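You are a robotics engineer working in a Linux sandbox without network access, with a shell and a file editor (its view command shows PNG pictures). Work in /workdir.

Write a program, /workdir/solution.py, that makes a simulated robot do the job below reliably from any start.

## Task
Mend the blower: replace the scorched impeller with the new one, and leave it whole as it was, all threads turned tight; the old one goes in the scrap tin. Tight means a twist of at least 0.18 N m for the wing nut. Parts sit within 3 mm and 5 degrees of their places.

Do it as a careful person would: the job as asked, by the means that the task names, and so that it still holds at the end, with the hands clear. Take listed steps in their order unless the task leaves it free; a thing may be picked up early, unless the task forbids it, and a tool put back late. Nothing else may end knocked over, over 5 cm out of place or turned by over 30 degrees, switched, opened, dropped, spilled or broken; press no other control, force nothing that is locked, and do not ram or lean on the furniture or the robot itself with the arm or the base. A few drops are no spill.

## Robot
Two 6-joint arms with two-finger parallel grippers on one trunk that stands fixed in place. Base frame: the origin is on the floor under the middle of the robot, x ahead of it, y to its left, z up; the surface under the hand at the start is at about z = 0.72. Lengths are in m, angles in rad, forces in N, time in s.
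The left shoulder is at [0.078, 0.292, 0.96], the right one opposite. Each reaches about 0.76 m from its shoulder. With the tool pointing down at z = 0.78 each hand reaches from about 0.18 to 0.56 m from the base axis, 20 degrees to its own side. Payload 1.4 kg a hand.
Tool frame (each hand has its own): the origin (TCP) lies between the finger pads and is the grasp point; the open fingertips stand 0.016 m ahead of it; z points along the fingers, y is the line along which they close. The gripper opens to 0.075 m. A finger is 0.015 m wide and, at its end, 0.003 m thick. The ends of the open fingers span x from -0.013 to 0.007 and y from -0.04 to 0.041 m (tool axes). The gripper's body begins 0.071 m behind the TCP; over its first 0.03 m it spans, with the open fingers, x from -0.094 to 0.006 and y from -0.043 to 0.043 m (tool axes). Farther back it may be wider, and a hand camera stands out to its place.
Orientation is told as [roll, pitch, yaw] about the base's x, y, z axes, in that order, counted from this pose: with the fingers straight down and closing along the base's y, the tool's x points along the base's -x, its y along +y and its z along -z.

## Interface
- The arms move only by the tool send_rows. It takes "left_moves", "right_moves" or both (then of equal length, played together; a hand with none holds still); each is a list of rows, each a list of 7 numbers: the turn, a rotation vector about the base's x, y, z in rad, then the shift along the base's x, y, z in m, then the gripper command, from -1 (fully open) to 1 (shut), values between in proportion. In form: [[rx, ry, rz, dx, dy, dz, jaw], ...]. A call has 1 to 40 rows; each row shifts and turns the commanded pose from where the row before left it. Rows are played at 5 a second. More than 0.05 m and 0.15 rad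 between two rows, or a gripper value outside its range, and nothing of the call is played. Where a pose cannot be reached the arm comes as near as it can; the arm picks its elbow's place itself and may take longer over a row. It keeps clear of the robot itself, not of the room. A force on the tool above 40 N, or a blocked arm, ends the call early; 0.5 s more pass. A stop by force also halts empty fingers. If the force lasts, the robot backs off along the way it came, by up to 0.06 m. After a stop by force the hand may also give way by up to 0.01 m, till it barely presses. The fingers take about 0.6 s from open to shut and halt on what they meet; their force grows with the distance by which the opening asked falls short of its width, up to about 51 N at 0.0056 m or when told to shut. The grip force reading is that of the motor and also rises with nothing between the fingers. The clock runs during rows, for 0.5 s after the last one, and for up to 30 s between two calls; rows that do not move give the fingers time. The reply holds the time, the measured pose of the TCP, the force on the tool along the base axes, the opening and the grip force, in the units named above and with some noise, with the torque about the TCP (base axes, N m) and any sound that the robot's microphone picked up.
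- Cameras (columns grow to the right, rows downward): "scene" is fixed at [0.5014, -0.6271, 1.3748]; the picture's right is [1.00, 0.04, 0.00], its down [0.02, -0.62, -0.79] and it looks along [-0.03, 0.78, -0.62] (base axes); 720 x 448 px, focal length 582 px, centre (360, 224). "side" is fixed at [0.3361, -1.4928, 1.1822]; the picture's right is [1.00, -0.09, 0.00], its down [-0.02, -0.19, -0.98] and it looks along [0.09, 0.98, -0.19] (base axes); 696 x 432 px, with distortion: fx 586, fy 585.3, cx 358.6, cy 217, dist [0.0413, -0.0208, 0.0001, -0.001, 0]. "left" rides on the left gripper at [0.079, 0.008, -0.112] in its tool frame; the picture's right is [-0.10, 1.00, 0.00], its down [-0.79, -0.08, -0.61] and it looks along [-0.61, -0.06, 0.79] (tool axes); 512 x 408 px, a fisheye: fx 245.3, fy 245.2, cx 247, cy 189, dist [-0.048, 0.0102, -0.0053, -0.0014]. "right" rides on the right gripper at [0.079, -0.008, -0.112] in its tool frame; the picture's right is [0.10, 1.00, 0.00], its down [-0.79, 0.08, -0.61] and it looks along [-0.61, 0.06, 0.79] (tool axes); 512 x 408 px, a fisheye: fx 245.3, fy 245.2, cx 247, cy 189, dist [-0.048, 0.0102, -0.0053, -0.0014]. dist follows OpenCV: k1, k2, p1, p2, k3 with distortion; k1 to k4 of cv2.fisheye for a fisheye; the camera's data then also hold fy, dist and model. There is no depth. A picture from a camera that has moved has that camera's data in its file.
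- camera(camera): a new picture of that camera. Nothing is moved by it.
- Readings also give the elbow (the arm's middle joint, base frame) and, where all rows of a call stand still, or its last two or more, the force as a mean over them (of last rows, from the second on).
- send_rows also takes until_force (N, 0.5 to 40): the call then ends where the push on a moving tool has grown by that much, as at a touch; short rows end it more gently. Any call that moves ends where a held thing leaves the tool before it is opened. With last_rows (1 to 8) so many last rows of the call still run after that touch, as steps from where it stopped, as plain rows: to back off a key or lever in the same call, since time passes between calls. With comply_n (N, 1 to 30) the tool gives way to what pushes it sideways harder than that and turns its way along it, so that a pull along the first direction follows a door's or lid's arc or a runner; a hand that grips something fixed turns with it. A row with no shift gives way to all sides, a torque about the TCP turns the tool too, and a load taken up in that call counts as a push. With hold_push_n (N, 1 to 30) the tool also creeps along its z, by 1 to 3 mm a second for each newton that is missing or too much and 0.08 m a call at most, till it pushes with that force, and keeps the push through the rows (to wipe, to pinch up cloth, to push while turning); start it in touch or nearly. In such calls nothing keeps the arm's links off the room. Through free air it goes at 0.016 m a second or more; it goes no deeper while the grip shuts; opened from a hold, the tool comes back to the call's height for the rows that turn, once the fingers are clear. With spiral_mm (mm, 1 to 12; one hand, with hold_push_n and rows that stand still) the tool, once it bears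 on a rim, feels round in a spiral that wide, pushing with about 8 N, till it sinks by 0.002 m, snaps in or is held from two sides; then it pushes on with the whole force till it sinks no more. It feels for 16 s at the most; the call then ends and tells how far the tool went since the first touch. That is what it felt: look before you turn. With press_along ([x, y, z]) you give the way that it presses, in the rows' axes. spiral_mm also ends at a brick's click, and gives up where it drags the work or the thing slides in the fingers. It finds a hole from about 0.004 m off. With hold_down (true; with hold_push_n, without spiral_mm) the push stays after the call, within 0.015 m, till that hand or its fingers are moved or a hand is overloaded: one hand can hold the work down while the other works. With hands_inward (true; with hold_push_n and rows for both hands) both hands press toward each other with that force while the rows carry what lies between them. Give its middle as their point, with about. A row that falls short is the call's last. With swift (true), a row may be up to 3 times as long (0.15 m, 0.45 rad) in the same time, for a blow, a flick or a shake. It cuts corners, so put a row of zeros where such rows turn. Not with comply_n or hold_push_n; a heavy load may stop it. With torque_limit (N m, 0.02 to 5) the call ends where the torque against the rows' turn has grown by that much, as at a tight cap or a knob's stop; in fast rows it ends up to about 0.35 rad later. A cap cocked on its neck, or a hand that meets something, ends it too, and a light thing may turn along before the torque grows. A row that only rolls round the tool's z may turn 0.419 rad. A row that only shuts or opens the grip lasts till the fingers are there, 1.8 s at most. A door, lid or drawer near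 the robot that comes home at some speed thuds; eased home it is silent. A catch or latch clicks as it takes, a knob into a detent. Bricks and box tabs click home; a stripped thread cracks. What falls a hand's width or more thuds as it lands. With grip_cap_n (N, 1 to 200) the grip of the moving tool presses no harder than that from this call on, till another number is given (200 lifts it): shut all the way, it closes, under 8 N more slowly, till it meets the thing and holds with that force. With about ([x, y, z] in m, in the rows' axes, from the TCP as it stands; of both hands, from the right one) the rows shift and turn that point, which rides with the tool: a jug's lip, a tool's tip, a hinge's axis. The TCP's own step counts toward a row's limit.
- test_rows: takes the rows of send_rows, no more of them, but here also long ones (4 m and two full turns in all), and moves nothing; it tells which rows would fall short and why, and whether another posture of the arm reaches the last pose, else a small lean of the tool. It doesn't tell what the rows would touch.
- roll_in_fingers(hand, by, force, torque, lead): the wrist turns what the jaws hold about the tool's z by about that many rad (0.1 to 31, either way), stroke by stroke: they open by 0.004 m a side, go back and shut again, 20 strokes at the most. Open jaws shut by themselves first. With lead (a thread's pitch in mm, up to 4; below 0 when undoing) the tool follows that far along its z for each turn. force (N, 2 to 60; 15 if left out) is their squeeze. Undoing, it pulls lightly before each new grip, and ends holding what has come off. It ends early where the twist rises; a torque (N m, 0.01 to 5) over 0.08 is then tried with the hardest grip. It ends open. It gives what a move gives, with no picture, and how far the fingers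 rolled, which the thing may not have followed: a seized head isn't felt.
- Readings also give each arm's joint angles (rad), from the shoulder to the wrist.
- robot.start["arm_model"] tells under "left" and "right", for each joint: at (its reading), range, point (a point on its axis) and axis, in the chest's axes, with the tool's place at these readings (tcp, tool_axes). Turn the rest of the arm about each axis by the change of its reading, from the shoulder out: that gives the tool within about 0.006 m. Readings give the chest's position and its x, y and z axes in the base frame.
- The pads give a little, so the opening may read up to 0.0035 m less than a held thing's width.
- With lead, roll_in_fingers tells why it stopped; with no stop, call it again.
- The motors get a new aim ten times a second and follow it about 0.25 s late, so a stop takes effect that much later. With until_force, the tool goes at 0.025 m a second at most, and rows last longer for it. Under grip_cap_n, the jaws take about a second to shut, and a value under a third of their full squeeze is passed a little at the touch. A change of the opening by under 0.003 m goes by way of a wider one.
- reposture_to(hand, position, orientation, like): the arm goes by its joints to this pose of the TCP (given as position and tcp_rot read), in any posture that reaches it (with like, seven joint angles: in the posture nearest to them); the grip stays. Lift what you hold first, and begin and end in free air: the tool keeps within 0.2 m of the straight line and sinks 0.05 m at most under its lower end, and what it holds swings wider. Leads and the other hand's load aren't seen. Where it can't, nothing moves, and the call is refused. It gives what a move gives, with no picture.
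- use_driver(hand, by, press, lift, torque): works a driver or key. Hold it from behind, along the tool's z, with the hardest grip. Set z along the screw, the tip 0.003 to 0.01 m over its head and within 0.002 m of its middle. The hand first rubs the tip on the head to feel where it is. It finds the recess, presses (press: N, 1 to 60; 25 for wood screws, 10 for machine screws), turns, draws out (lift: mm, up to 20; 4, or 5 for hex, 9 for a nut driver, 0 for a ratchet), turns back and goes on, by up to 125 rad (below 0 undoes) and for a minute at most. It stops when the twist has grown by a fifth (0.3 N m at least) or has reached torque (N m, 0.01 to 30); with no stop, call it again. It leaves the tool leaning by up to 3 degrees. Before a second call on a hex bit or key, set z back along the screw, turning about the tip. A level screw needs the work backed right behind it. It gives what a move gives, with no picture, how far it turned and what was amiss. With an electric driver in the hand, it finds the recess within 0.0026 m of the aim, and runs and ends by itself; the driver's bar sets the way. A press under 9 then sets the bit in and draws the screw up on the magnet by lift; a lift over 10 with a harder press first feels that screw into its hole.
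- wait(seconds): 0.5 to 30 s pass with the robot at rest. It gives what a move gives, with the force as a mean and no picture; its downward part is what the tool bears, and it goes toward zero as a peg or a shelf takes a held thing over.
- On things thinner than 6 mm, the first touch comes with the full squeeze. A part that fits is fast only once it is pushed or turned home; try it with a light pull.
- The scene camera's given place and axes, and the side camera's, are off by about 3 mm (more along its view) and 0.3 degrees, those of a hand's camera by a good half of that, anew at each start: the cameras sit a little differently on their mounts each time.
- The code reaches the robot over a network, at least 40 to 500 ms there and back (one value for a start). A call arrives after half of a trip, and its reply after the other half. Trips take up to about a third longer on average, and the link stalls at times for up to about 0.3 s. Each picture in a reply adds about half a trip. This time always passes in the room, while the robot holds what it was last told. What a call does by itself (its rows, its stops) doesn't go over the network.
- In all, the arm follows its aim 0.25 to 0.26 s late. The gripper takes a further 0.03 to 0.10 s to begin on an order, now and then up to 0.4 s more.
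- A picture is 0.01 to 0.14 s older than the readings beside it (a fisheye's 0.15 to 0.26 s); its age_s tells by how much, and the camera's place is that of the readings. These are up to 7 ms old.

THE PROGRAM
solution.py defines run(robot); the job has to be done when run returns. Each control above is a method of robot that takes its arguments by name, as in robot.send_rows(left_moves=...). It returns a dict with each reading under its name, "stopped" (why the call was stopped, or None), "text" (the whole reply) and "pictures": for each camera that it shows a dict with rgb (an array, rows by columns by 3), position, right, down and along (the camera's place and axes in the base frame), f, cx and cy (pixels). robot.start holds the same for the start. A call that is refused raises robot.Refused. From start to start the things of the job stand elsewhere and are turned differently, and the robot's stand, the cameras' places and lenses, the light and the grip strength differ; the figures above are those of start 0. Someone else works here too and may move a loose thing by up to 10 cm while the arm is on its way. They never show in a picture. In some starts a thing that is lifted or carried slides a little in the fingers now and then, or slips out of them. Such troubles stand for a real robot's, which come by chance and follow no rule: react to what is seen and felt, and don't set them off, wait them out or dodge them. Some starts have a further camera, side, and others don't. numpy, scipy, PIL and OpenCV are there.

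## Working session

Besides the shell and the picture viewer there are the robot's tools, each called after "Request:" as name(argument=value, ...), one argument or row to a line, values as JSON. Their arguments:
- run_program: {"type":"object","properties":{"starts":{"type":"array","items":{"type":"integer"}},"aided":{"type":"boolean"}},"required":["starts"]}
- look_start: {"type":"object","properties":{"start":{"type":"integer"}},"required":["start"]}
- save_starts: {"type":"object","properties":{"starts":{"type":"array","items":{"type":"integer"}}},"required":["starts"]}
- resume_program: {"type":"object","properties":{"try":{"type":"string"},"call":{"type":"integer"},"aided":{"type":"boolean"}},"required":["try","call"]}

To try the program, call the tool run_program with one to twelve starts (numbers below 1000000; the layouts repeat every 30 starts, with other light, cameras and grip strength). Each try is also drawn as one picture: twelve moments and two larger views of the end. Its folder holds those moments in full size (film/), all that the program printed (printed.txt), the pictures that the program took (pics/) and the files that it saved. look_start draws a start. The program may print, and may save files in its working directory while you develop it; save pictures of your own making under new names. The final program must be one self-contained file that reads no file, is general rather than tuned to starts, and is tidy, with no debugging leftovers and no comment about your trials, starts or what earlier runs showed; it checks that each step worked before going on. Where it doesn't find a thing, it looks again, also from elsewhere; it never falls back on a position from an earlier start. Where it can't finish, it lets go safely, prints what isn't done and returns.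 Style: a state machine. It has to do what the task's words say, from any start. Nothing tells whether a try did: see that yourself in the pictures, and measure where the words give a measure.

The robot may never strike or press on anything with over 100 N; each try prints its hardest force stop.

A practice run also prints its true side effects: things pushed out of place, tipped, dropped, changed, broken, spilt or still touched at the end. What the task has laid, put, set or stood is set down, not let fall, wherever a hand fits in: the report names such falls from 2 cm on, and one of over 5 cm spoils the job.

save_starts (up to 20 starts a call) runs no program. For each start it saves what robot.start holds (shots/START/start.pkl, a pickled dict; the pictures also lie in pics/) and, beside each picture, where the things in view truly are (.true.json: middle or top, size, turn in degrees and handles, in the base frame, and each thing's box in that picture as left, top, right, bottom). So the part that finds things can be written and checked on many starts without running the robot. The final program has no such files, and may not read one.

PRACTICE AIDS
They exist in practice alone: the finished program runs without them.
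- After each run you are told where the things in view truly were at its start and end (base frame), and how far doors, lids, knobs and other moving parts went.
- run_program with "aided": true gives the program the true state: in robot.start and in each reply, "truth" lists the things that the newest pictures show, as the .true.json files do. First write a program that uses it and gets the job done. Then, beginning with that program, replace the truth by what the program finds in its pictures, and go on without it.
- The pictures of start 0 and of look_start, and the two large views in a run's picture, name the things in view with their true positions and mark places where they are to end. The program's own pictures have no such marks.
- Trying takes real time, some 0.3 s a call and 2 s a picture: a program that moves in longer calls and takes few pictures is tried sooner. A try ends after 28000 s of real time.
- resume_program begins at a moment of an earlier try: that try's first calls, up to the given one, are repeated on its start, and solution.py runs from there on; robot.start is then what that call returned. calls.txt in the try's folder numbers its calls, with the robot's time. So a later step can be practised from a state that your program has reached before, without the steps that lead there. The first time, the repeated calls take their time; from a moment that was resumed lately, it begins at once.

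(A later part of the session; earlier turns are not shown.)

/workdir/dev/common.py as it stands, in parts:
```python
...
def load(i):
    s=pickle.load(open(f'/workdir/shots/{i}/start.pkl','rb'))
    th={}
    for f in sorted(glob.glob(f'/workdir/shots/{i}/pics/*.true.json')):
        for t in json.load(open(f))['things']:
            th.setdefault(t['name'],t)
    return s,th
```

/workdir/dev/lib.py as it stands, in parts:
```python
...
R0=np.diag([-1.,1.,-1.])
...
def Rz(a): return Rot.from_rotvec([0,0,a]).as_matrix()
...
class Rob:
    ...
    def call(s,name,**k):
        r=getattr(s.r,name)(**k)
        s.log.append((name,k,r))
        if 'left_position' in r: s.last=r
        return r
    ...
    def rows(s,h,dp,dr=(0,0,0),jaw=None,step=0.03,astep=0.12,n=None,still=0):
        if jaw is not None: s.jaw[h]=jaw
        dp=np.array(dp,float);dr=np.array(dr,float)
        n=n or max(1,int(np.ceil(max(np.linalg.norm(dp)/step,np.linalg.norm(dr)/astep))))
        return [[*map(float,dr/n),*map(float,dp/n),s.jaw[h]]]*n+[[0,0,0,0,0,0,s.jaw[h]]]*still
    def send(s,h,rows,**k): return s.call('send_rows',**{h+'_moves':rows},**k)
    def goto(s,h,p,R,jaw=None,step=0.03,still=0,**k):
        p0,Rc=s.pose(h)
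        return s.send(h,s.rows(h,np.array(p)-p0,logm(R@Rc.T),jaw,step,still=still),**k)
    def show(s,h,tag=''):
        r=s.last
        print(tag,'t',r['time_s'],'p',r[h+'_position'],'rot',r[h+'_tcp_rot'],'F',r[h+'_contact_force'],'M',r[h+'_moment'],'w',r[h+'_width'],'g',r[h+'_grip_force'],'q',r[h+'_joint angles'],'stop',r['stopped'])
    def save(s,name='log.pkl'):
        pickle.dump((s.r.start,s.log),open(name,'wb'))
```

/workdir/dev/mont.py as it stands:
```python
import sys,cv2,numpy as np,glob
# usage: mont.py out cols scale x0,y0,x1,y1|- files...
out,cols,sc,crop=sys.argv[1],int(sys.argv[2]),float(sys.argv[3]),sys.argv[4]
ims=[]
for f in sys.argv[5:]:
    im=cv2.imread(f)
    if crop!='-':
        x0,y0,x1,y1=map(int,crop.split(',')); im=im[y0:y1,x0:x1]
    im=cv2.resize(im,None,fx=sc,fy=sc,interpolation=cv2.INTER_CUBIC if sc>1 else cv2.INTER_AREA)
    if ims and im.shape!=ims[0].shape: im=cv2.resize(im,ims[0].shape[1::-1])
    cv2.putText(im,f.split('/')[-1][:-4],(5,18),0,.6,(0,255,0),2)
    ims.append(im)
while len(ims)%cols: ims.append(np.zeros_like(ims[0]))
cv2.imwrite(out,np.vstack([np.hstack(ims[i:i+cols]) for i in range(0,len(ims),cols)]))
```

View /tmp/a.png

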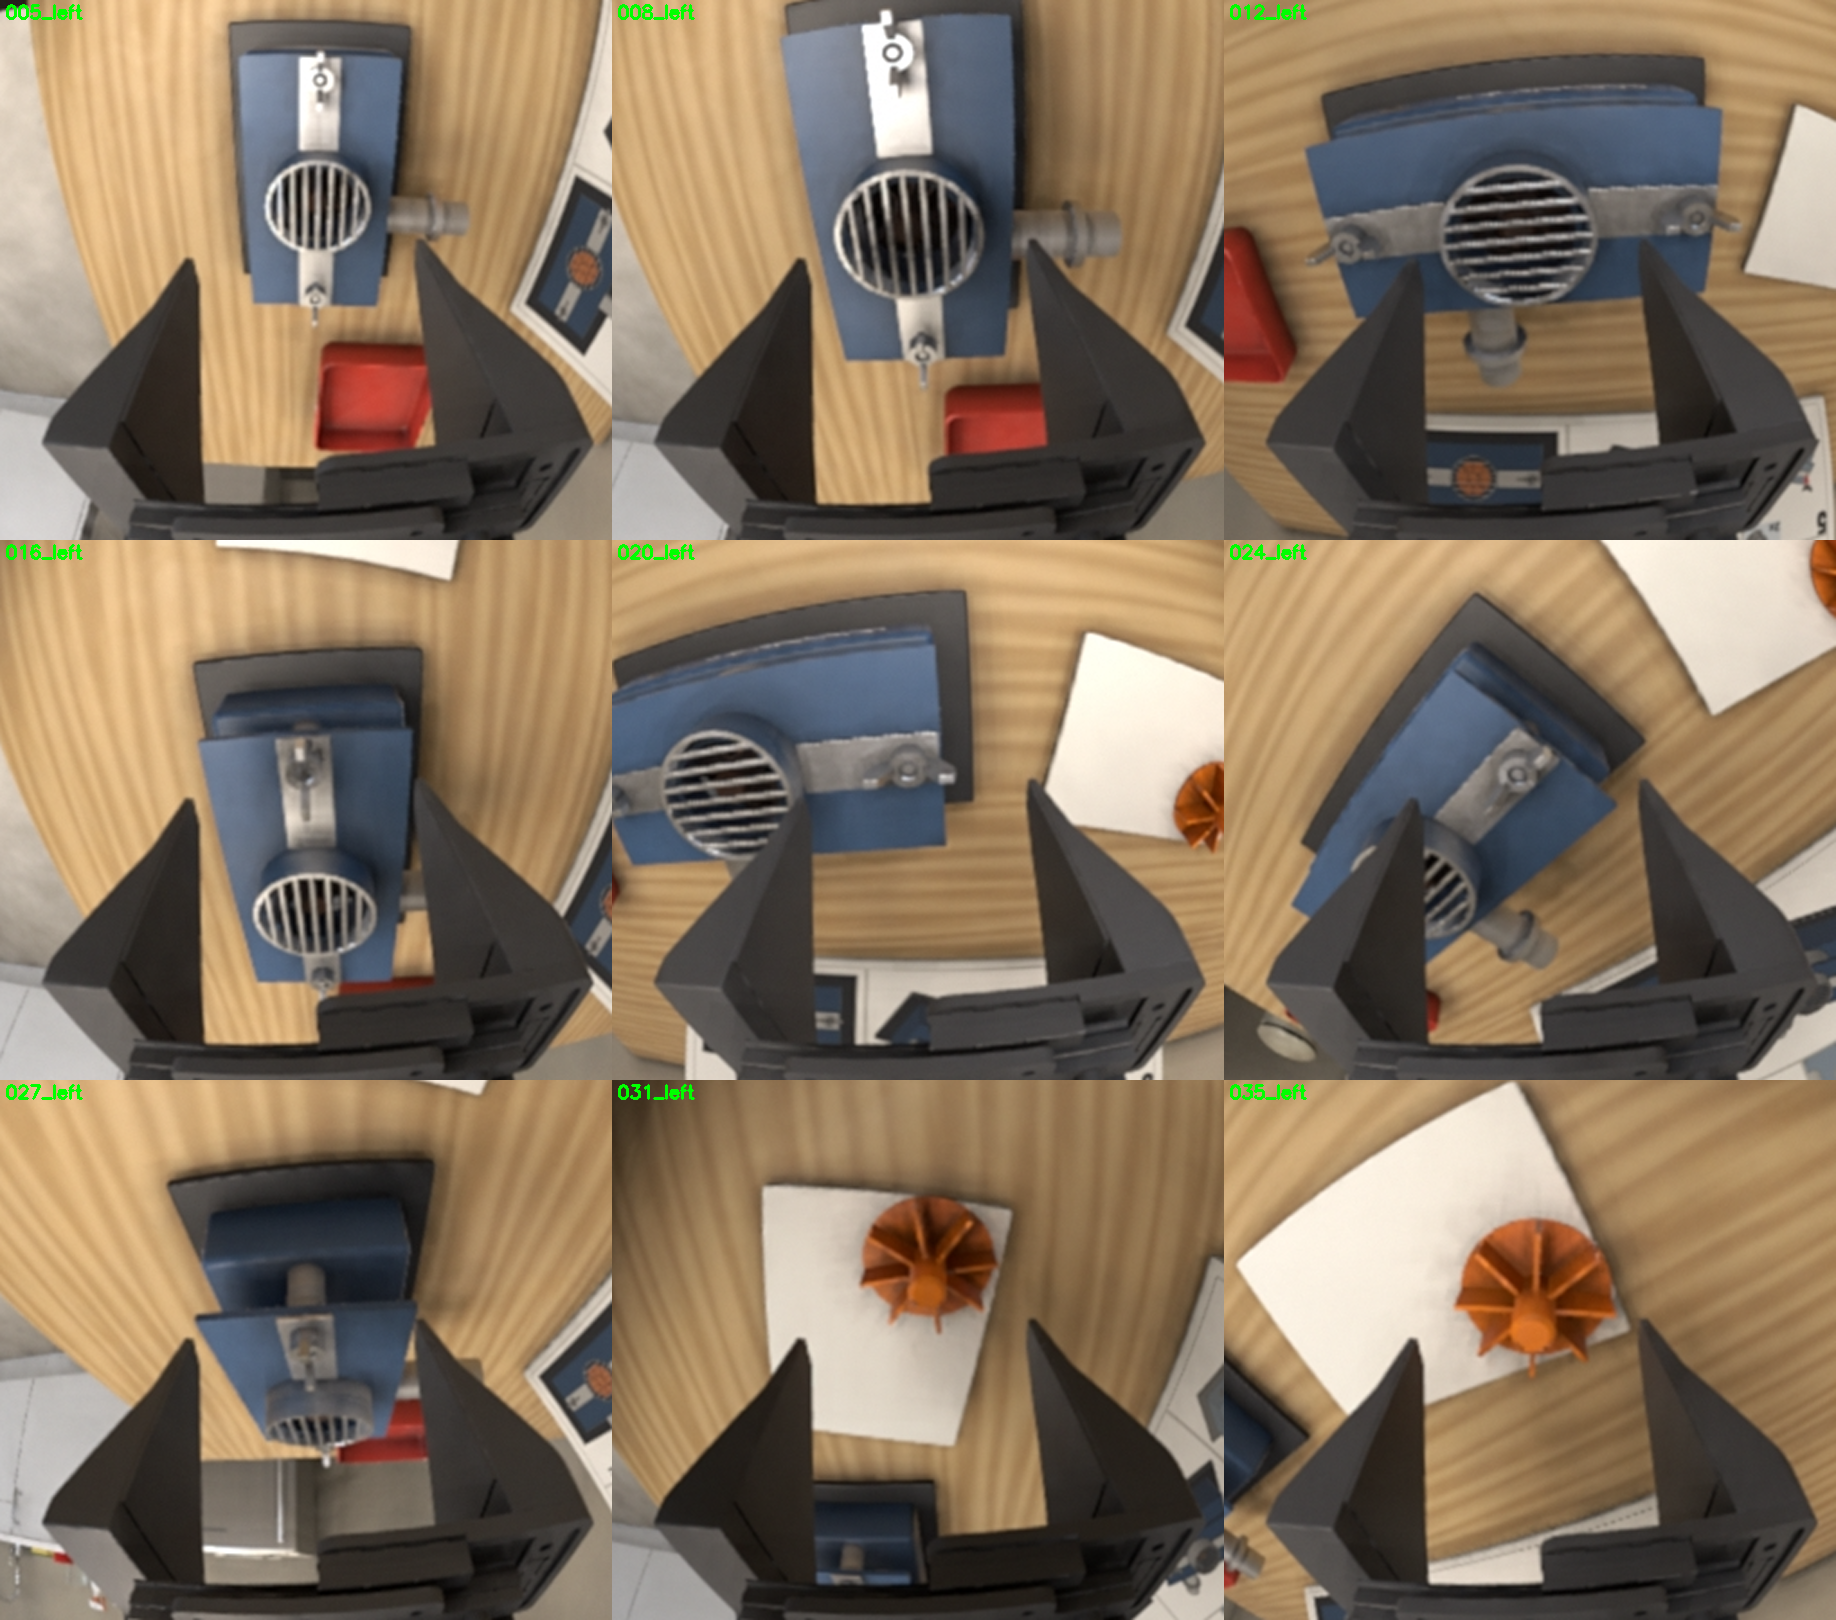

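```bash
cd /workdir; cat > dev/vis.py <<'E'
import numpy as np, cv2, json
from scipy.spatial.transform import Rotation as Rot
def rv(v): return Rot.from_rotvec(v).as_matrix()
def logm(R): return Rot.from_matrix(R).as_rotvec()
def ortho(R):
    u,_,vt=np.linalg.svd(R); return u@vt
def T_of(R,p):
    T=np.eye(4);T[:3,:3]=R;T[:3,3]=p;return T
def inv(T): return T_of(T[:3,:3].T,-T[:3,:3].T@T[:3,3])
def app(T,P): return np.asarray(P)@T[:3,:3].T+T[:3,3]
def exp6(x): return T_of(rv(x[:3]),x[3:])
def log6(T): return np.r_[logm(T[:3,:3]),T[:3,3]]
def planar(x,y,z,a): return T_of(rv([0,0,a]),[x,y,z])
class Cam:
    def __init__(s,d):
        s.T=T_of(ortho(np.array([d['right'],d['down'],d['along']],float).T),d['position'])
        s.f=np.array([d['f'],d.get('fy',d['f'])]);s.c=np.array([d['cx'],d['cy']])-.5
        s.k=np.array(d.get('dist',np.zeros(5)),float);s.model=d.get('model','pin');s.rgb=d.get('rgb')
    def pix(s,P):
        P=np.asarray(P,float);k=s.k
        if s.model=='fisheye':
            r=np.hypot(P[...,0],P[...,1])+1e-12;t=np.arctan2(r,P[...,2]);t2=t*t
            m=t*(1+t2*(k[0]+t2*(k[1]+t2*(k[2]+t2*k[3]))))/r
            return P[...,:2]*m[...,None]*s.f+s.c
        x=P[...,:2]/P[...,2:];r2=(x*x).sum(-1,keepdims=True)
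        return x*(1+r2*(k[0]+r2*(k[1]+r2*k[4])))*s.f+s.c
    def ray(s,uv):
        x=(np.asarray(uv,float)-s.c)/s.f;k=s.k
        if s.model=='fisheye':
            rd=np.linalg.norm(x,axis=-1,keepdims=True)+1e-12;t=rd.copy()
            for _ in range(8):
                t2=t*t;t=rd/(1+t2*(k[0]+t2*(k[1]+t2*(k[2]+t2*k[3]))))
            return np.concatenate([x/rd*np.sin(t),np.cos(t)],-1)
        y=x.copy()
        for _ in range(6):
            r2=(y*y).sum(-1,keepdims=True);y=x/(1+r2*(k[0]+r2*(k[1]+r2*k[4])))
        d=np.concatenate([y,np.ones_like(y[...,:1])],-1);return d/np.linalg.norm(d,axis=-1,keepdims=True)
def loadpic(f):
    d=json.load(open(f[:-4]+'.json'));d['rgb']=cv2.imread(f)[...,::-1].copy();return Cam(d)
E
cat > dev/z.py <<'E'
import sys,cv2,numpy as np
# zoom with grid labels: z.py file x0,y0,x1,y1 scale out
f=sys.argv[1];x0,y0,x1,y1=map(int,sys.argv[2].split(','));sc=int(sys.argv[3])
im=cv2.resize(cv2.imread(f)[y0:y1,x0:x1],None,fx=sc,fy=sc,interpolation=cv2.INTER_CUBIC)
for x in range(-(-x0//20)*20,x1,20): cv2.putText(im,str(x),(int((x-x0+.5)*sc),12),0,.4,(0,255,0),1); cv2.line(im,(int((x-x0+.5)*sc),0),(int((x-x0+.5)*sc),20),(0,255,0))
for y in range(-(-y0//20)*20,y1,20): cv2.putText(im,str(y),(2,int((y-y0+.5)*sc)-2),0,.4,(0,255,0),1); cv2.line(im,(0,int((y-y0+.5)*sc)),(20,int((y-y0+.5)*sc)),(0,255,0))
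cv2.imwrite(sys.argv[4] if len(sys.argv)>4 else '/tmp/a.png',im)
E
python3 dev/z.py runs/003_start0/pics/027_left.png 160,50,350,250 6 /tmp/a.png;  python3 dev/z.py runs/003_start0/pics/012_left.png 110,40,380,245 5 /tmp/b.png
```

```text
(no output)
```

View /tmp/a.png

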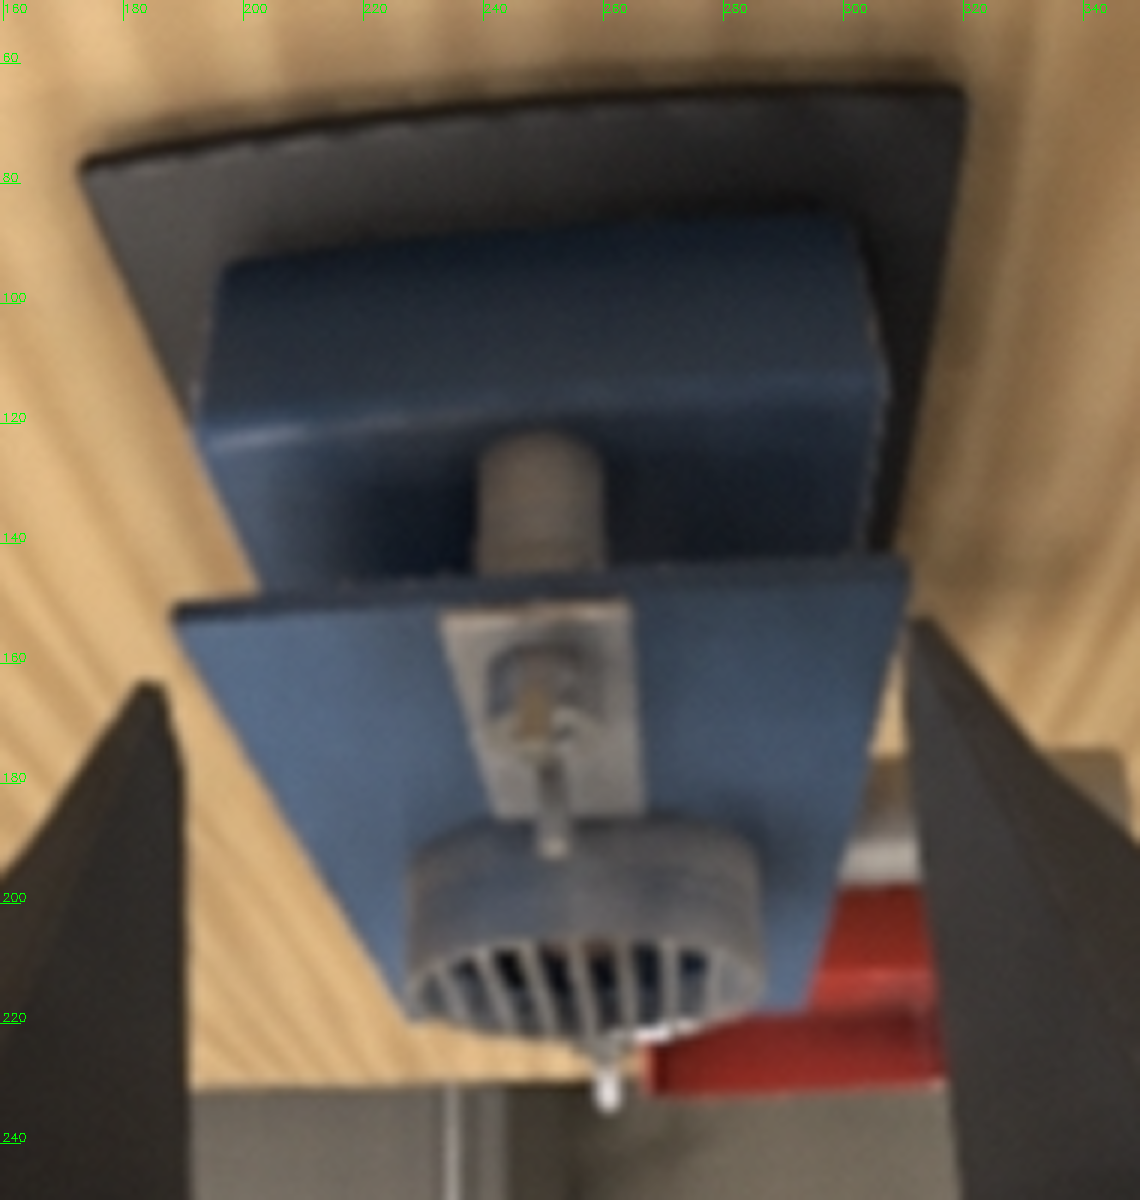

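View /tmp/b.png

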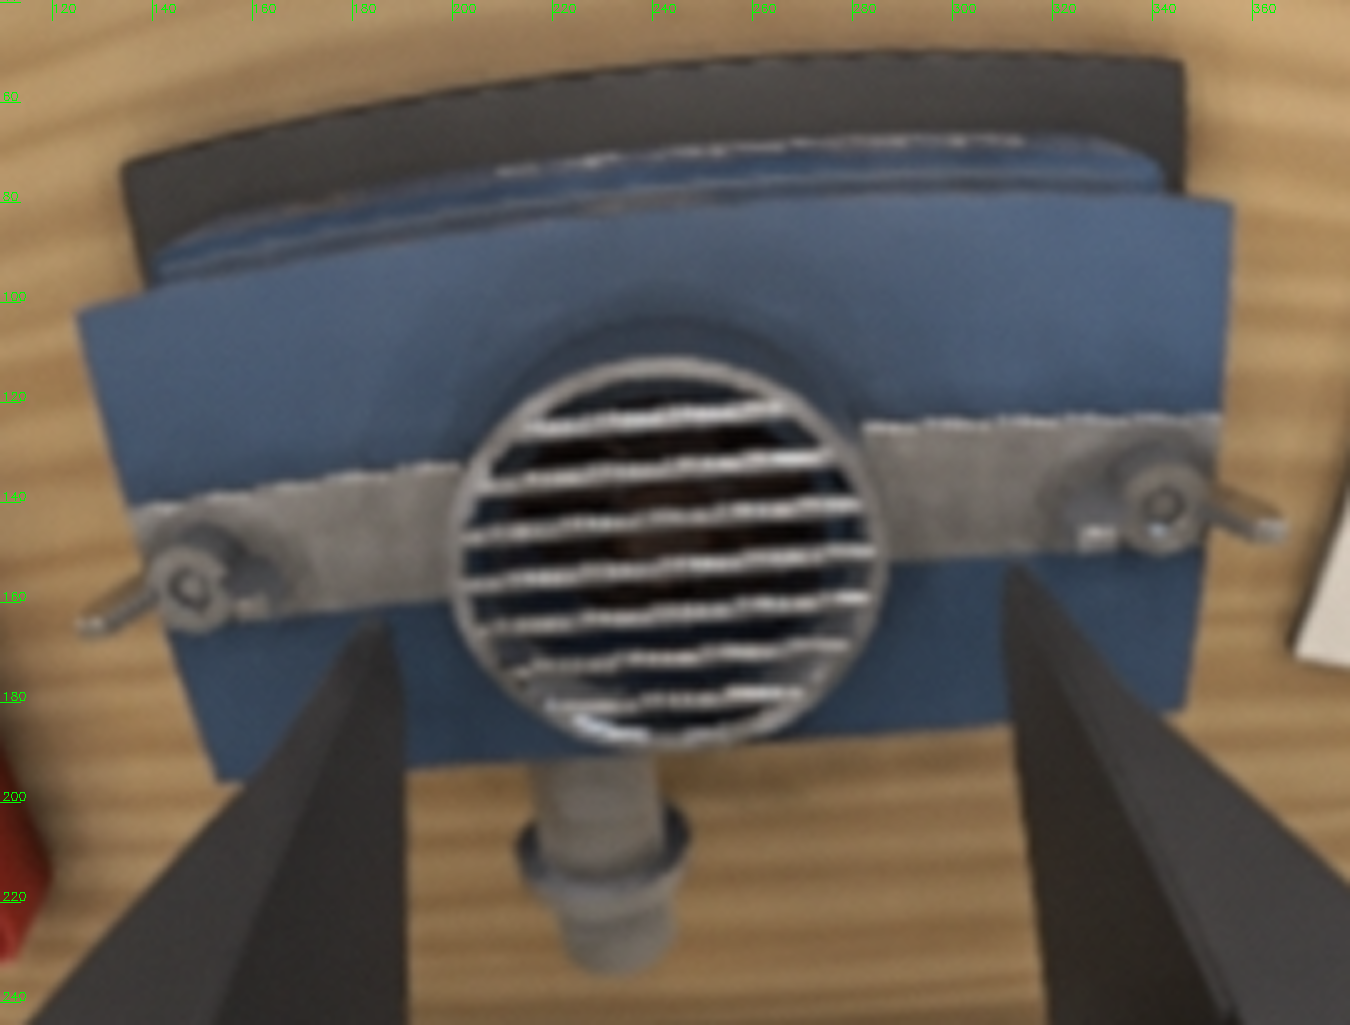

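```bash
cd /workdir; cat >> dev/vis.py <<'E'

class Box:
    def __init__(s,x,y,z0,z1,hx,hy,tag=None,step=.004):
        s.c=np.array([x,y,(z0+z1)/2]);s.h=np.array([hx,hy,(z1-z0)/2]);s.tag=tag;s.step=step
    def outline(s,eye):
        P,D,O=[],[],[];e=eye-s.c;I=np.eye(3)
        for a in range(3):
            b,c=(a+1)%3,(a+2)%3;n=int(round(2*s.h[a]/s.step))
            if n<3: continue
            t=((np.arange(n)+.5)/n*2-1)*s.h[a]
            for sb in(-1,1):
                for sc in(-1,1):
                    if (sb*e[b]>s.h[b])!=(sc*e[c]>s.h[c]):
                        P.append(s.c+I[b]*sb*s.h[b]+I[c]*sc*s.h[c]+t[:,None]*I[a]);D.append(np.tile(I[a],(n,1)));O.append(np.tile(I[b]*sb+I[c]*sc,(n,1)))
        return np.vstack(P),np.vstack(D),np.vstack(O)
    def hides(s,eye,P,grow=.0015):
        d=P-eye;d=np.where(abs(d)<1e-9,1e-9,d);a=(s.c-s.h-grow-eye)/d;b=(s.c+s.h+grow-eye)/d
        t0=np.minimum(a,b).max(1);t1=np.maximum(a,b).min(1)
        return (t0<t1)&(t0<1)&(t1>0)
class Cyl:
    def __init__(s,x,y,z0,z1,r,tag=None,step=.004):
        s.c=np.array([x,y,0.]);s.z=(z0,z1);s.r=r;s.tag=tag;s.step=step
    def outline(s,eye):
        e=eye-s.c;n=max(12,int(2*np.pi*s.r/s.step));a=np.arange(n)*2*np.pi/n
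        u=np.c_[np.cos(a),np.sin(a),0*a];t=np.c_[-u[:,1],u[:,0],0*a];z=np.array([0,0,1.])
        near=u@e>s.r
        P=[s.c+u*s.r+np.where(near,s.z[0],s.z[1])[:,None]*z];D=[t];O=[u+np.where(near,-1,1)[:,None]*z]
        d=np.hypot(e[0],e[1]);m=int(round((s.z[1]-s.z[0])/s.step))
        if d>s.r and m>1:
            for sg in(-1,1):
                b=np.arctan2(e[1],e[0])+sg*np.arccos(s.r/d);v=np.array([np.cos(b),np.sin(b),0])
                P.append(s.c+v*s.r+(s.z[0]+(np.arange(m)+.5)/m*(s.z[1]-s.z[0]))[:,None]*z);D.append(np.tile(z,(m,1)));O.append(np.tile(v,(m,1)))
        return np.vstack(P),np.vstack(D),np.vstack(O)
    def hides(s,eye,P,grow=.0015):
        e=eye-s.c;d=P-eye;a=(d[:,:2]**2).sum(1)+1e-12;b=d[:,:2]@e[:2];c=e[:2]@e[:2]-(s.r+grow)**2
        q=b*b-a*c;w=np.sqrt(np.maximum(q,0));dz=np.where(abs(d[:,2])<1e-9,1e-9,d[:,2])
        za,zb=(s.z[0]-eye[2])/dz,(s.z[1]+grow-eye[2])/dz
        t0=np.maximum((-b-w)/a,np.minimum(za,zb));t1=np.minimum((-b+w)/a,np.maximum(za,zb))
        return (q>0)&(t0<t1)&(t0<1)&(t1>0)
def sample(img,uv):
    uv=np.asarray(uv,np.float32)
    return cv2.remap(img,uv[...,0],uv[...,1],cv2.INTER_LINEAR,borderMode=cv2.BORDER_REPLICATE)
def draw(cam,pts,sc=3,crop=None,im=None,col=(0,255,0)):
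    if im is None: im=cv2.resize(cam.rgb[...,::-1],None,fx=sc,fy=sc,interpolation=cv2.INTER_CUBIC)
    for u in pts: cv2.circle(im,(int((u[0]+.5)*sc*16-8),int((u[1]+.5)*sc*16-8)),20,col,-1,cv2.LINE_AA,4)
    return im
E
cat > dev/geo1.py <<'E'
import sys; sys.path.insert(0,'/workdir/dev')
from vis import *
from scipy.optimize import least_squares
B=planar(.464,.07,.72,np.radians(-47))
# corner picks (pixel), cover top corners: (-x,-y),(-x,+y),(+x,+y),(+x,-y)
def m(k,x,y): return (80+(x-612*(k%3))/1.8-.5,20+(y-540*(k//3))/1.8-.5)
picks={'005':[m(0,239,54),m(0,403,57),m(0,378,305),m(0,254,303)],
'008':[m(1,781,37),m(1,1011,14),m(1,1005,356),m(1,845,361)],
'012':[m(2,1721,108),m(2,1706,291),m(2,1357,317),m(2,1306,148)],
'016':[m(3,199,741),m(3,413,729),m(3,391,980),m(3,257,981)],
'027':[m(6,196,1318),m(6,417,1302),m(6,385,1436),m(6,268,1440)]}
C=np.array([[-.085,-.044,.073],[-.085,.044,.073],[.085,.044,.073],[.085,-.044,.073]])
import pickle
out={}
for k,uv in picks.items():
    cam=loadpic(f'/workdir/runs/003_start0/pics/{k}_left.png');T0=inv(cam.T)@B
    r=least_squares(lambda x:(cam.pix(app(T0@exp6(x),C))-uv).ravel(),np.zeros(6))
    T=T0@exp6(r.x);out[k]=T
    E=B@inv(T)@inv(cam.T)
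    print(k,np.round(r.fun,1),'rot err deg',np.degrees(logm(E[:3,:3])).round(2),'cam err mm',((B@inv(T))[:3,3]-cam.T[:3,3]).round(4)*1e3)
pickle.dump(out,open('/tmp/poses.pkl','wb'))
E
python3 dev/geo1.py
```

```text
005 [-0.  -0.1 -0.1  0.2  0.2 -0.  -0.1 -0. ] rot err deg [-0.98  1.5   0.64] cam err mm [-0.9  2.8 -4.6]
008 [-0.2 -0.5 -0.2  0.5  0.2  0.1  0.2 -0. ] rot err deg [-1.25  2.17  0.92] cam err mm [ 2.3  6.4 -4. ]
012 [ 0.2 -0.3 -0.5  0.3  0.4  0.2 -0.1 -0.2] rot err deg [-2.17  1.55  0.13] cam err mm [3.5 7.2 1.5]
016 [-0.1 -0.3 -0.1  0.3  0.1 -0.2  0.1  0.3] rot err deg [-1.49  2.15  0.87] cam err mm [ 0.7  6.3 -3.6]
027 [ 0.  -0.3 -0.1  0.3  0.4 -0.5 -0.3  0.5] rot err deg [-0.8   1.99 -0.95] cam err mm [-0.5  4.8  1.1]
```

```bash
cd /workdir; cat > solution.py <<'E'
import sys,os; sys.path.insert(0,'/workdir/dev')
from lib import *
def run(robot):
    b=Rob(robot); h='left'
    try:
        b.goto('right',[0.25,-0.3,0.98],R0)
        R=Rz(-1.0)@R0
        b.goto(h,[.36,.23,.80],R,still=2); b.goto(h,[.36,.23,.78],R,still=2)
        for j in (-1,-.5,0,.5,.8,1):
            b.send(h,b.rows(h,[0,0,0],jaw=j,n=1,still=2)); b.show(h,j); b.call('camera',camera='left')
        b.jaw[h]=-1
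        b.goto(h,[.40,.2,.86],R,still=2); b.show(h,'A')
        for ax in range(3):
            for sg in (1,-1):
                for k in range(6):
                    d=np.zeros(3);d[ax]=sg*.0005
                    b.send(h,b.rows(h,d,n=1)); print(ax,sg,b.last['time_s'],b.last['left_position'],b.last['left_tcp_rot'],b.last['left_contact_force'])
        for k in range(4):
            b.send(h,b.rows(h,[0,0,0],n=1)); b.show(h,'zero')
        for k in range(6):
            b.send(h,b.rows(h,[.003*(-1)**(k//3),0,0],n=1)); b.show(h,'3mm')
        print(b.call('wait',seconds=2)['text'])
        print(b.call('test_rows',left_moves=[[0,0,0,.1,-.1,-.05,-1],[0,0,0,.05,-.05,0,-1],[0,0,0,.1,-.1,0,-1]]))
    finally: b.save()
E
```

```text
(no output)
```

Request:
run_program(
  starts=[0],
)

```text
start 0: the program ran to its end; ended at 70 s after 64 calls; force stops 0; side effects: none; picture: runs/004_start0/film.png
truly, at the start (base frame, m): blower body middle [0.477, 0.083, 0.762], turned -47.0 degrees; blue fan cover middle [0.464, 0.07, 0.799], turned -47.0 degrees; finger guard middle [0.464, 0.07, 0.804], turned -47.0 degrees; impeller middle [0.323, 0.318, 0.747], turned -131.0 degrees; wing nut middle [0.414, 0.122, 0.805], turned -47.0 degrees; wing nut middle [0.513, 0.017, 0.805], turned -47.0 degrees; scorched impeller middle [0.464, 0.07, 0.787], turned -47.0 degrees; scrap tin top [0.69, -0.074, 0.724], turned -48.0 degrees; spares board middle [0.328, 0.263, 0.724], turned -59.0 degrees; take-away box right back ear middle [0.357, -0.015, 0.611], turned to 0.0 degrees (shut 90.0, open 0.0); take-away box right lid wing middle [0.446, -0.089, 0.611], turned to 0.0 degrees (shut 90.0, open 0.0); take-away box right side middle [0.276, 0.066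, 0.611], turned to 0.0 degrees (shut 90.0, open 0.0); take-away box back wall middle [0.448, 0.075, 0.611], turned to -0.0 degrees (shut 90.0, open 0.0); take-away box front wall middle [0.285, 0.239, 0.611], turned to -0.0 degrees (shut 90.0, open 0.0); take-away box lid middle [0.526, -0.003, 0.611], turned to 0.0 degrees (shut 90.0, open 0.0); take-away box right front ear middle [0.195, 0.148, 0.611], turned to -0.0 degrees (shut 90.0, open 0.0)
truly, at the end (base frame, m): blower body middle [0.477, 0.083, 0.762], turned -47.0 degrees; blue fan cover middle [0.464, 0.07, 0.799], turned -47.0 degrees; finger guard middle [0.464, 0.07, 0.804], turned -47.0 degrees; impeller middle [0.323, 0.318, 0.747], turned -131.0 degrees; wing nut middle [0.414, 0.122, 0.805], turned -47.0 degrees; wing nut middle [0.513, 0.017, 0.805], turned -47.0 degrees; scorched impeller middle [0.464, 0.07, 0.787], turned -47.0 degrees; scrap tin top [0.69, -0.074, 0.724], turned -48.0 degrees; spares board middle [0.328, 0.263, 0.724], turned -59.0 degrees; take-away box middle [0.367, 0.157, 0.611], turned -135.0 degrees; take-away box front wall middle [0.285, 0.239, 0.611], turned to -0.0 degrees (shut 90.0, open 0.0); leaflet middle [0.644, 0.324, 0.853], turned -52.0 degrees; take-away box back wall middle [0.448, 0.075, 0.611], turned to -0.0 degrees (shut 90.0, open 0.0); take-away box inner wall middle [0.243, 0.28, 0.611], turned to -0.0 degrees (shut 90.0, open 0.0); take-away box right side middle [0.276, 0.066, 0.611], turned to 0.0 degrees (shut 90.0, open 0.0); take-away box right front ear middle [0.195, 0.148, 0.611], turned to -0.0 degrees (shut 90.0, open 0.0)
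truly, parts that move: take-away box right back ear turns from 90 (shut) to 0 (open) degrees: 0 at the start, 0 to 0 on the way, 0 at the end; take-away box right lid wing turns from 90 (shut) to 0 (open) degrees: 0 at the start, 0 to 0 on the way, 0 at the end; take-away box right side turns from 90 (shut) to 0 (open) degrees: 0 at the start, 0 to 0 on the way, 0 at the end; take-away box back wall turns from 90 (shut) to 0 (open) degrees: -0 at the start, -0 to -0 on the way, -0 at the end; take-away box front wall turns from 90 (shut) to 0 (open) degrees: -0 at the start, -0 to -0 on the way, -0 at the end; take-away box lid turns from 90 (shut) to 0 (open) degrees: 0 at the start, 0 to 0 on the way, 0 at the end; take-away box right front ear turns from 90 (shut) to 0 (open) degrees: -0 at the start, -0 to -0 on the way, -0 at the end; take-away box inner wall turns from 90 (shut) to 0 (open) degrees: -0 at the start, -0 to -0 on the way, -0 at the end
8, 0.532, 0.0, 1.642, 0.97, 1.573, -0.646] stop None
zero t 61.0 p [0.4005, 0.2008, 0.8576] rot [-0.002, 0.003, -1.005] F [0.8, -0.2, 0.2] M [0.0, 0.02, 0.01] w 0.0748 g 0.1 q [0.358, 0.532, 0.0, 1.642, 0.97, 1.573, -0.646] stop None
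3mm t 62.0 p [0.4017, 0.2012, 0.8583] rot [0.0, 0.003, -1.004] F [-3.1, 0.5, 0.1] M [-0.03, 0.01, -0.02] w 0.0748 g 0.1 q [0.358, 0.534, 0.0, 1.637, 0.974, 1.573, -0.646] stop None
3mm t 63.0 p [0.4048, 0.2006, 0.8579] rot [0.0, 0.002, -1.002] F [-4.0, 1.5, 0.0] M [0.0, -0.02, 0.01] w 0.0748 g 0.0 q [0.356, 0.545, 0.0, 1.623, 0.976, 1.573, -0.648] stop None
3mm t 64.0 p [0.4073, 0.1997, 0.8579] rot [0.002, 0.0, -1.002] F [-3.2, 1.1, -0.5] M [0.02, -0.03, 0.03] w 0.0748 g 0.0 q [0.354, 0.553, 0.0, 1.609, 0.979, 1.573, -0.648] stop None
3mm t 65.0 p [0.4075, 0.1994, 0.858] rot [0.002, 0.0, -1.002] F [1.8, -1.1, 0.5] M [-0.02, 0.01, 0.0] w 0.0748 g 0.2 q [0.356, 0.552, 0.0, 1.609, 0.977, 1.573, -0.646] stop None
3mm t 66.0 p [0.4035, 0.2002, 0.8554] rot [-0.005, 0.009, -1.003] F [2.0, -0.5, 0.0] M [-0.01, 0.0, 0.02] w 0.0748 g 0.0 q [0.358, 0.552, 0.0, 1.623, 0.977, 1.573, -0.646] stop None
3mm t 67.0 p [0.3999, 0.2017, 0.8528] rot [-0.01, 0.016, -1.003] F [6.1, -2.2, -0.8] M [0.0, 0.03, 0.01] w 0.0748 g 0.1 q [0.358, 0.55, 0.0, 1.639, 0.974, 1.573, -0.646] stop None
time_s: 69.8
left_position: [0.3993, 0.2015, 0.8528]
left_tcp_rot: [-0.011, 0.017, -1.005]
left_contact_force: [2.6, -0.5, -0.6]
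left_mean force: [3.02, -0.96, -0.34]
left_moment: [-0.03, 0.0, 0.01]
left_width: 0.0748
left_grip_force: 0.1
left_joint angles: [0.358, 0.55, 0.0, 1.639, 0.972, 1.573, -0.646]
left_elbow: [0.2086, 0.2439, 1.1843]
right_position: [0.25, -0.3014, 0.9806]
right_tcp_rot: [-0.005, -0.002, -0.002]
right_contact_force: [0.8, 0.2, -0.4]
right_mean force: [0.78, 0.24, 0.03]
right_moment: [0.01, -0.03, -0.01]
right_width: 0.0749
right_grip_force: 0.0
right_joint angles: [-0.002, -0.147, 0.0, 1.958, 1.328, 1.576, -0.002]
right_elbow: [0.0393, -0.3002, 1.2193]
chest position: [-0.0002, 0.0001, 0.96]
chest axes: [[1.0, 0.0, 0.0], [0.0, 1.0, 0.0], [0.0, 0.0, 1.0]]
{'stopped': None, 'text': "left hand would fall short: row 2, 3 (row 2: the arm can't take that pose from this posture; short by 0.064 m and 0.0 rad; no clear posture reaches the last pose from here)", 'left hand would fall short': "row 2, 3 (row 2: the arm can't take that pose from this posture; short by 0.064 m and 0.0 rad; no clear posture reaches the last pose from here)", 'pictures': {}}
```

```bash
cd /workdir; head -46 runs/004_start0/printed.txt | cut -c1-140; python3 dev/mont.py /tmp/a.png 2 1.7 30,120,480,408 $(ls runs/004_start0/pics/*_left.png | tail -6)
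```

```text
-1 t 8.0 p [0.3597, 0.2296, 0.7792] rot [-0.002, 0.0, -0.999] F [-0.4, -0.1, 2.2] M [-0.01, 0.0, 0.0] w 0.0749 g 0.1 q [0.321, 0.529, 0.0, 2
-0.5 t 10.0 p [0.3595, 0.2291, 0.7792] rot [0.0, 0.002, -1.004] F [-1.2, -0.4, 1.3] M [0.0, -0.02, 0.03] w 0.056 g 0.0 q [0.323, 0.529, 0.0,
0 t 12.1 p [0.3596, 0.2298, 0.7791] rot [-0.001, 0.0, -1.0] F [-0.4, -0.5, 0.9] M [0.0, 0.01, 0.01] w 0.0378 g 0.1 q [0.319, 0.529, 0.0, 2.0
0.5 t 14.1 p [0.3592, 0.2295, 0.7788] rot [0.0, 0.003, -1.002] F [-0.1, 0.1, 0.5] M [0.0, 0.01, -0.01] w 0.0189 g 0.0 q [0.323, 0.531, 0.0, 
0.8 t 16.2 p [0.3593, 0.2299, 0.7787] rot [-0.002, 0.002, -1.0] F [-1.4, 0.2, 0.7] M [0.01, 0.0, 0.04] w 0.0079 g 0.1 q [0.319, 0.531, 0.0, 
1 t 18.2 p [0.3592, 0.23, 0.7787] rot [-0.002, 0.002, -0.998] F [-0.3, -0.5, 1.7] M [0.06, -0.01, 0.03] w 0.0001 g 39.0 q [0.319, 0.531, 0.0
A t 20.8 p [0.3972, 0.2021, 0.8565] rot [-0.005, 0.009, -1.005] F [-1.0, 0.7, -0.4] M [0.01, 0.01, 0.0] w 0.0748 g 0.1 q [0.36, 0.527, 0.0, 
0 1 21.8 [0.3991, 0.2015, 0.8579] [-0.001, 0.005, -1.005] [-2.5, 0.7, -0.1]
0 1 22.8 [0.3996, 0.2014, 0.8581] [0.0, 0.003, -1.005] [-2.7, 1.3, -0.2]
0 1 23.8 [0.4006, 0.2009, 0.8587] [0.0, 0.002, -1.005] [-4.2, 2.1, -0.5]
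0 1 24.8 [0.4012, 0.2013, 0.8585] [0.0, 0.002, -1.003] [-3.1, 1.7, -0.7]
0 1 25.8 [0.4017, 0.2013, 0.8584] [0.002, 0.002, -1.003] [-3.3, 1.5, -0.3]
0 1 26.8 [0.4018, 0.2013, 0.8584] [0.002, 0.002, -1.003] [-2.9, 0.7, 0.3]
0 -1 27.9 [0.4018, 0.2013, 0.8585] [0.002, 0.0, -1.003] [-2.9, 1.3, -0.7]
0 -1 28.9 [0.4019, 0.2013, 0.8585] [0.002, 0.0, -1.003] [-2.6, 1.2, -0.3]
0 -1 29.8 [0.4019, 0.201, 0.8585] [0.002, 0.0, -1.003] [-0.7, 1.1, 0.5]
0 -1 30.9 [0.4019, 0.201, 0.8585] [0.002, 0.0, -1.003] [-1.2, 0.0, 0.7]
0 -1 31.9 [0.402, 0.2008, 0.8583] [0.002, 0.0, -1.006] [-0.1, 0.4, 1.0]
0 -1 32.9 [0.402, 0.2008, 0.8583] [0.002, 0.0, -1.006] [0.7, 0.1, 0.2]
1 1 33.9 [0.402, 0.2008, 0.8582] [0.002, 0.0, -1.006] [0.3, -0.1, 1.4]
1 1 34.9 [0.402, 0.2014, 0.8582] [0.002, 0.0, -1.004] [0.9, 0.7, 0.2]
1 1 35.9 [0.402, 0.2014, 0.8582] [0.002, 0.0, -1.004] [0.4, 0.2, 0.0]
1 1 36.9 [0.402, 0.2014, 0.8581] [0.002, 0.0, -1.004] [0.5, -1.3, 0.2]
1 1 37.8 [0.4019, 0.2014, 0.8581] [0.002, 0.0, -1.004] [0.6, 0.0, 0.2]
1 1 38.8 [0.4014, 0.2021, 0.8578] [0.0, 0.002, -1.002] [1.2, 0.1, 0.7]
1 -1 39.8 [0.4014, 0.2021, 0.8577] [0.0, 0.002, -1.002] [1.1, -0.8, 0.1]
1 -1 40.8 [0.4013, 0.2021, 0.8577] [0.0, 0.002, -1.002] [0.5, -0.3, 1.0]
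1 -1 41.8 [0.401, 0.2017, 0.8577] [0.0, 0.003, -1.004] [-1.1, 0.6, 0.1]
1 -1 42.9 [0.4011, 0.2013, 0.8574] [0.0, 0.002, -1.004] [-0.1, -0.4, -0.3]
1 -1 43.9 [0.4011, 0.2013, 0.8574] [0.0, 0.003, -1.004] [0.8, 0.0, -0.2]
1 -1 44.9 [0.401, 0.2011, 0.8574] [0.0, 0.003, -1.004] [0.2, -0.3, 0.8]
2 1 45.9 [0.4009, 0.2011, 0.8574] [0.0, 0.003, -1.005] [0.0, 0.7, -0.7]
2 1 46.9 [0.4006, 0.2012, 0.8576] [-0.002, 0.003, -1.005] [-0.1, 1.0, -0.8]
2 1 47.9 [0.4006, 0.2012, 0.8575] [-0.002, 0.003, -1.005] [0.1, -0.3, -0.6]
2 1 49.0 [0.4007, 0.2012, 0.8575] [-0.002, 0.003, -1.005] [-1.4, 0.6, -1.1]
2 1 50.0 [0.4002, 0.2014, 0.8581] [-0.002, 0.005, -1.005] [0.0, 0.3, 0.1]
2 1 51.0 [0.4003, 0.2014, 0.8581] [-0.002, 0.005, -1.005] [-0.7, 0.5, -1.3]
2 -1 52.0 [0.4003, 0.2014, 0.8581] [-0.002, 0.005, -1.005] [-0.4, -0.6, -0.2]
2 -1 53.0 [0.4003, 0.2014, 0.8581] [-0.002, 0.005, -1.005] [-0.3, 0.5, -0.8]
2 -1 54.0 [0.4002, 0.2009, 0.8581] [-0.002, 0.005, -1.005] [-0.2, 0.3, 0.6]
2 -1 55.1 [0.4002, 0.2009, 0.8581] [-0.002, 0.005, -1.005] [0.2, 0.1, -0.6]
2 -1 56.0 [0.4005, 0.2014, 0.8579] [-0.002, 0.005, -1.003] [-1.1, 0.5, 0.3]
2 -1 57.0 [0.4007, 0.2008, 0.8576] [-0.002, 0.003, -1.005] [1.4, 0.2, 0.8]
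zero t 58.0 p [0.4006, 0.2008, 0.8577] rot [-0.002, 0.003, -1.005] F [0.3, 0.3, 0.6] M [0.01, -0.01, 0.0] w 0.0748 g 0.0 q [0.358, 0.532, 0.
zero t 59.0 p [0.4006, 0.2008, 0.8577] rot [-0.002, 0.003, -1.005] F [0.3, -0.4, 0.3] M [0.0, 0.03, -0.02] w 0.0748 g 0.0 q [0.358, 0.532, 0
zero t 60.0 p [0.4006, 0.2008, 0.8577] rot [-0.002, 0.003, -1.005] F [0.4, 0.1, 0.0] M [0.03, 0.03, 0.02] w 0.0748 g 0.1 q [0.358, 0.532, 0.
```

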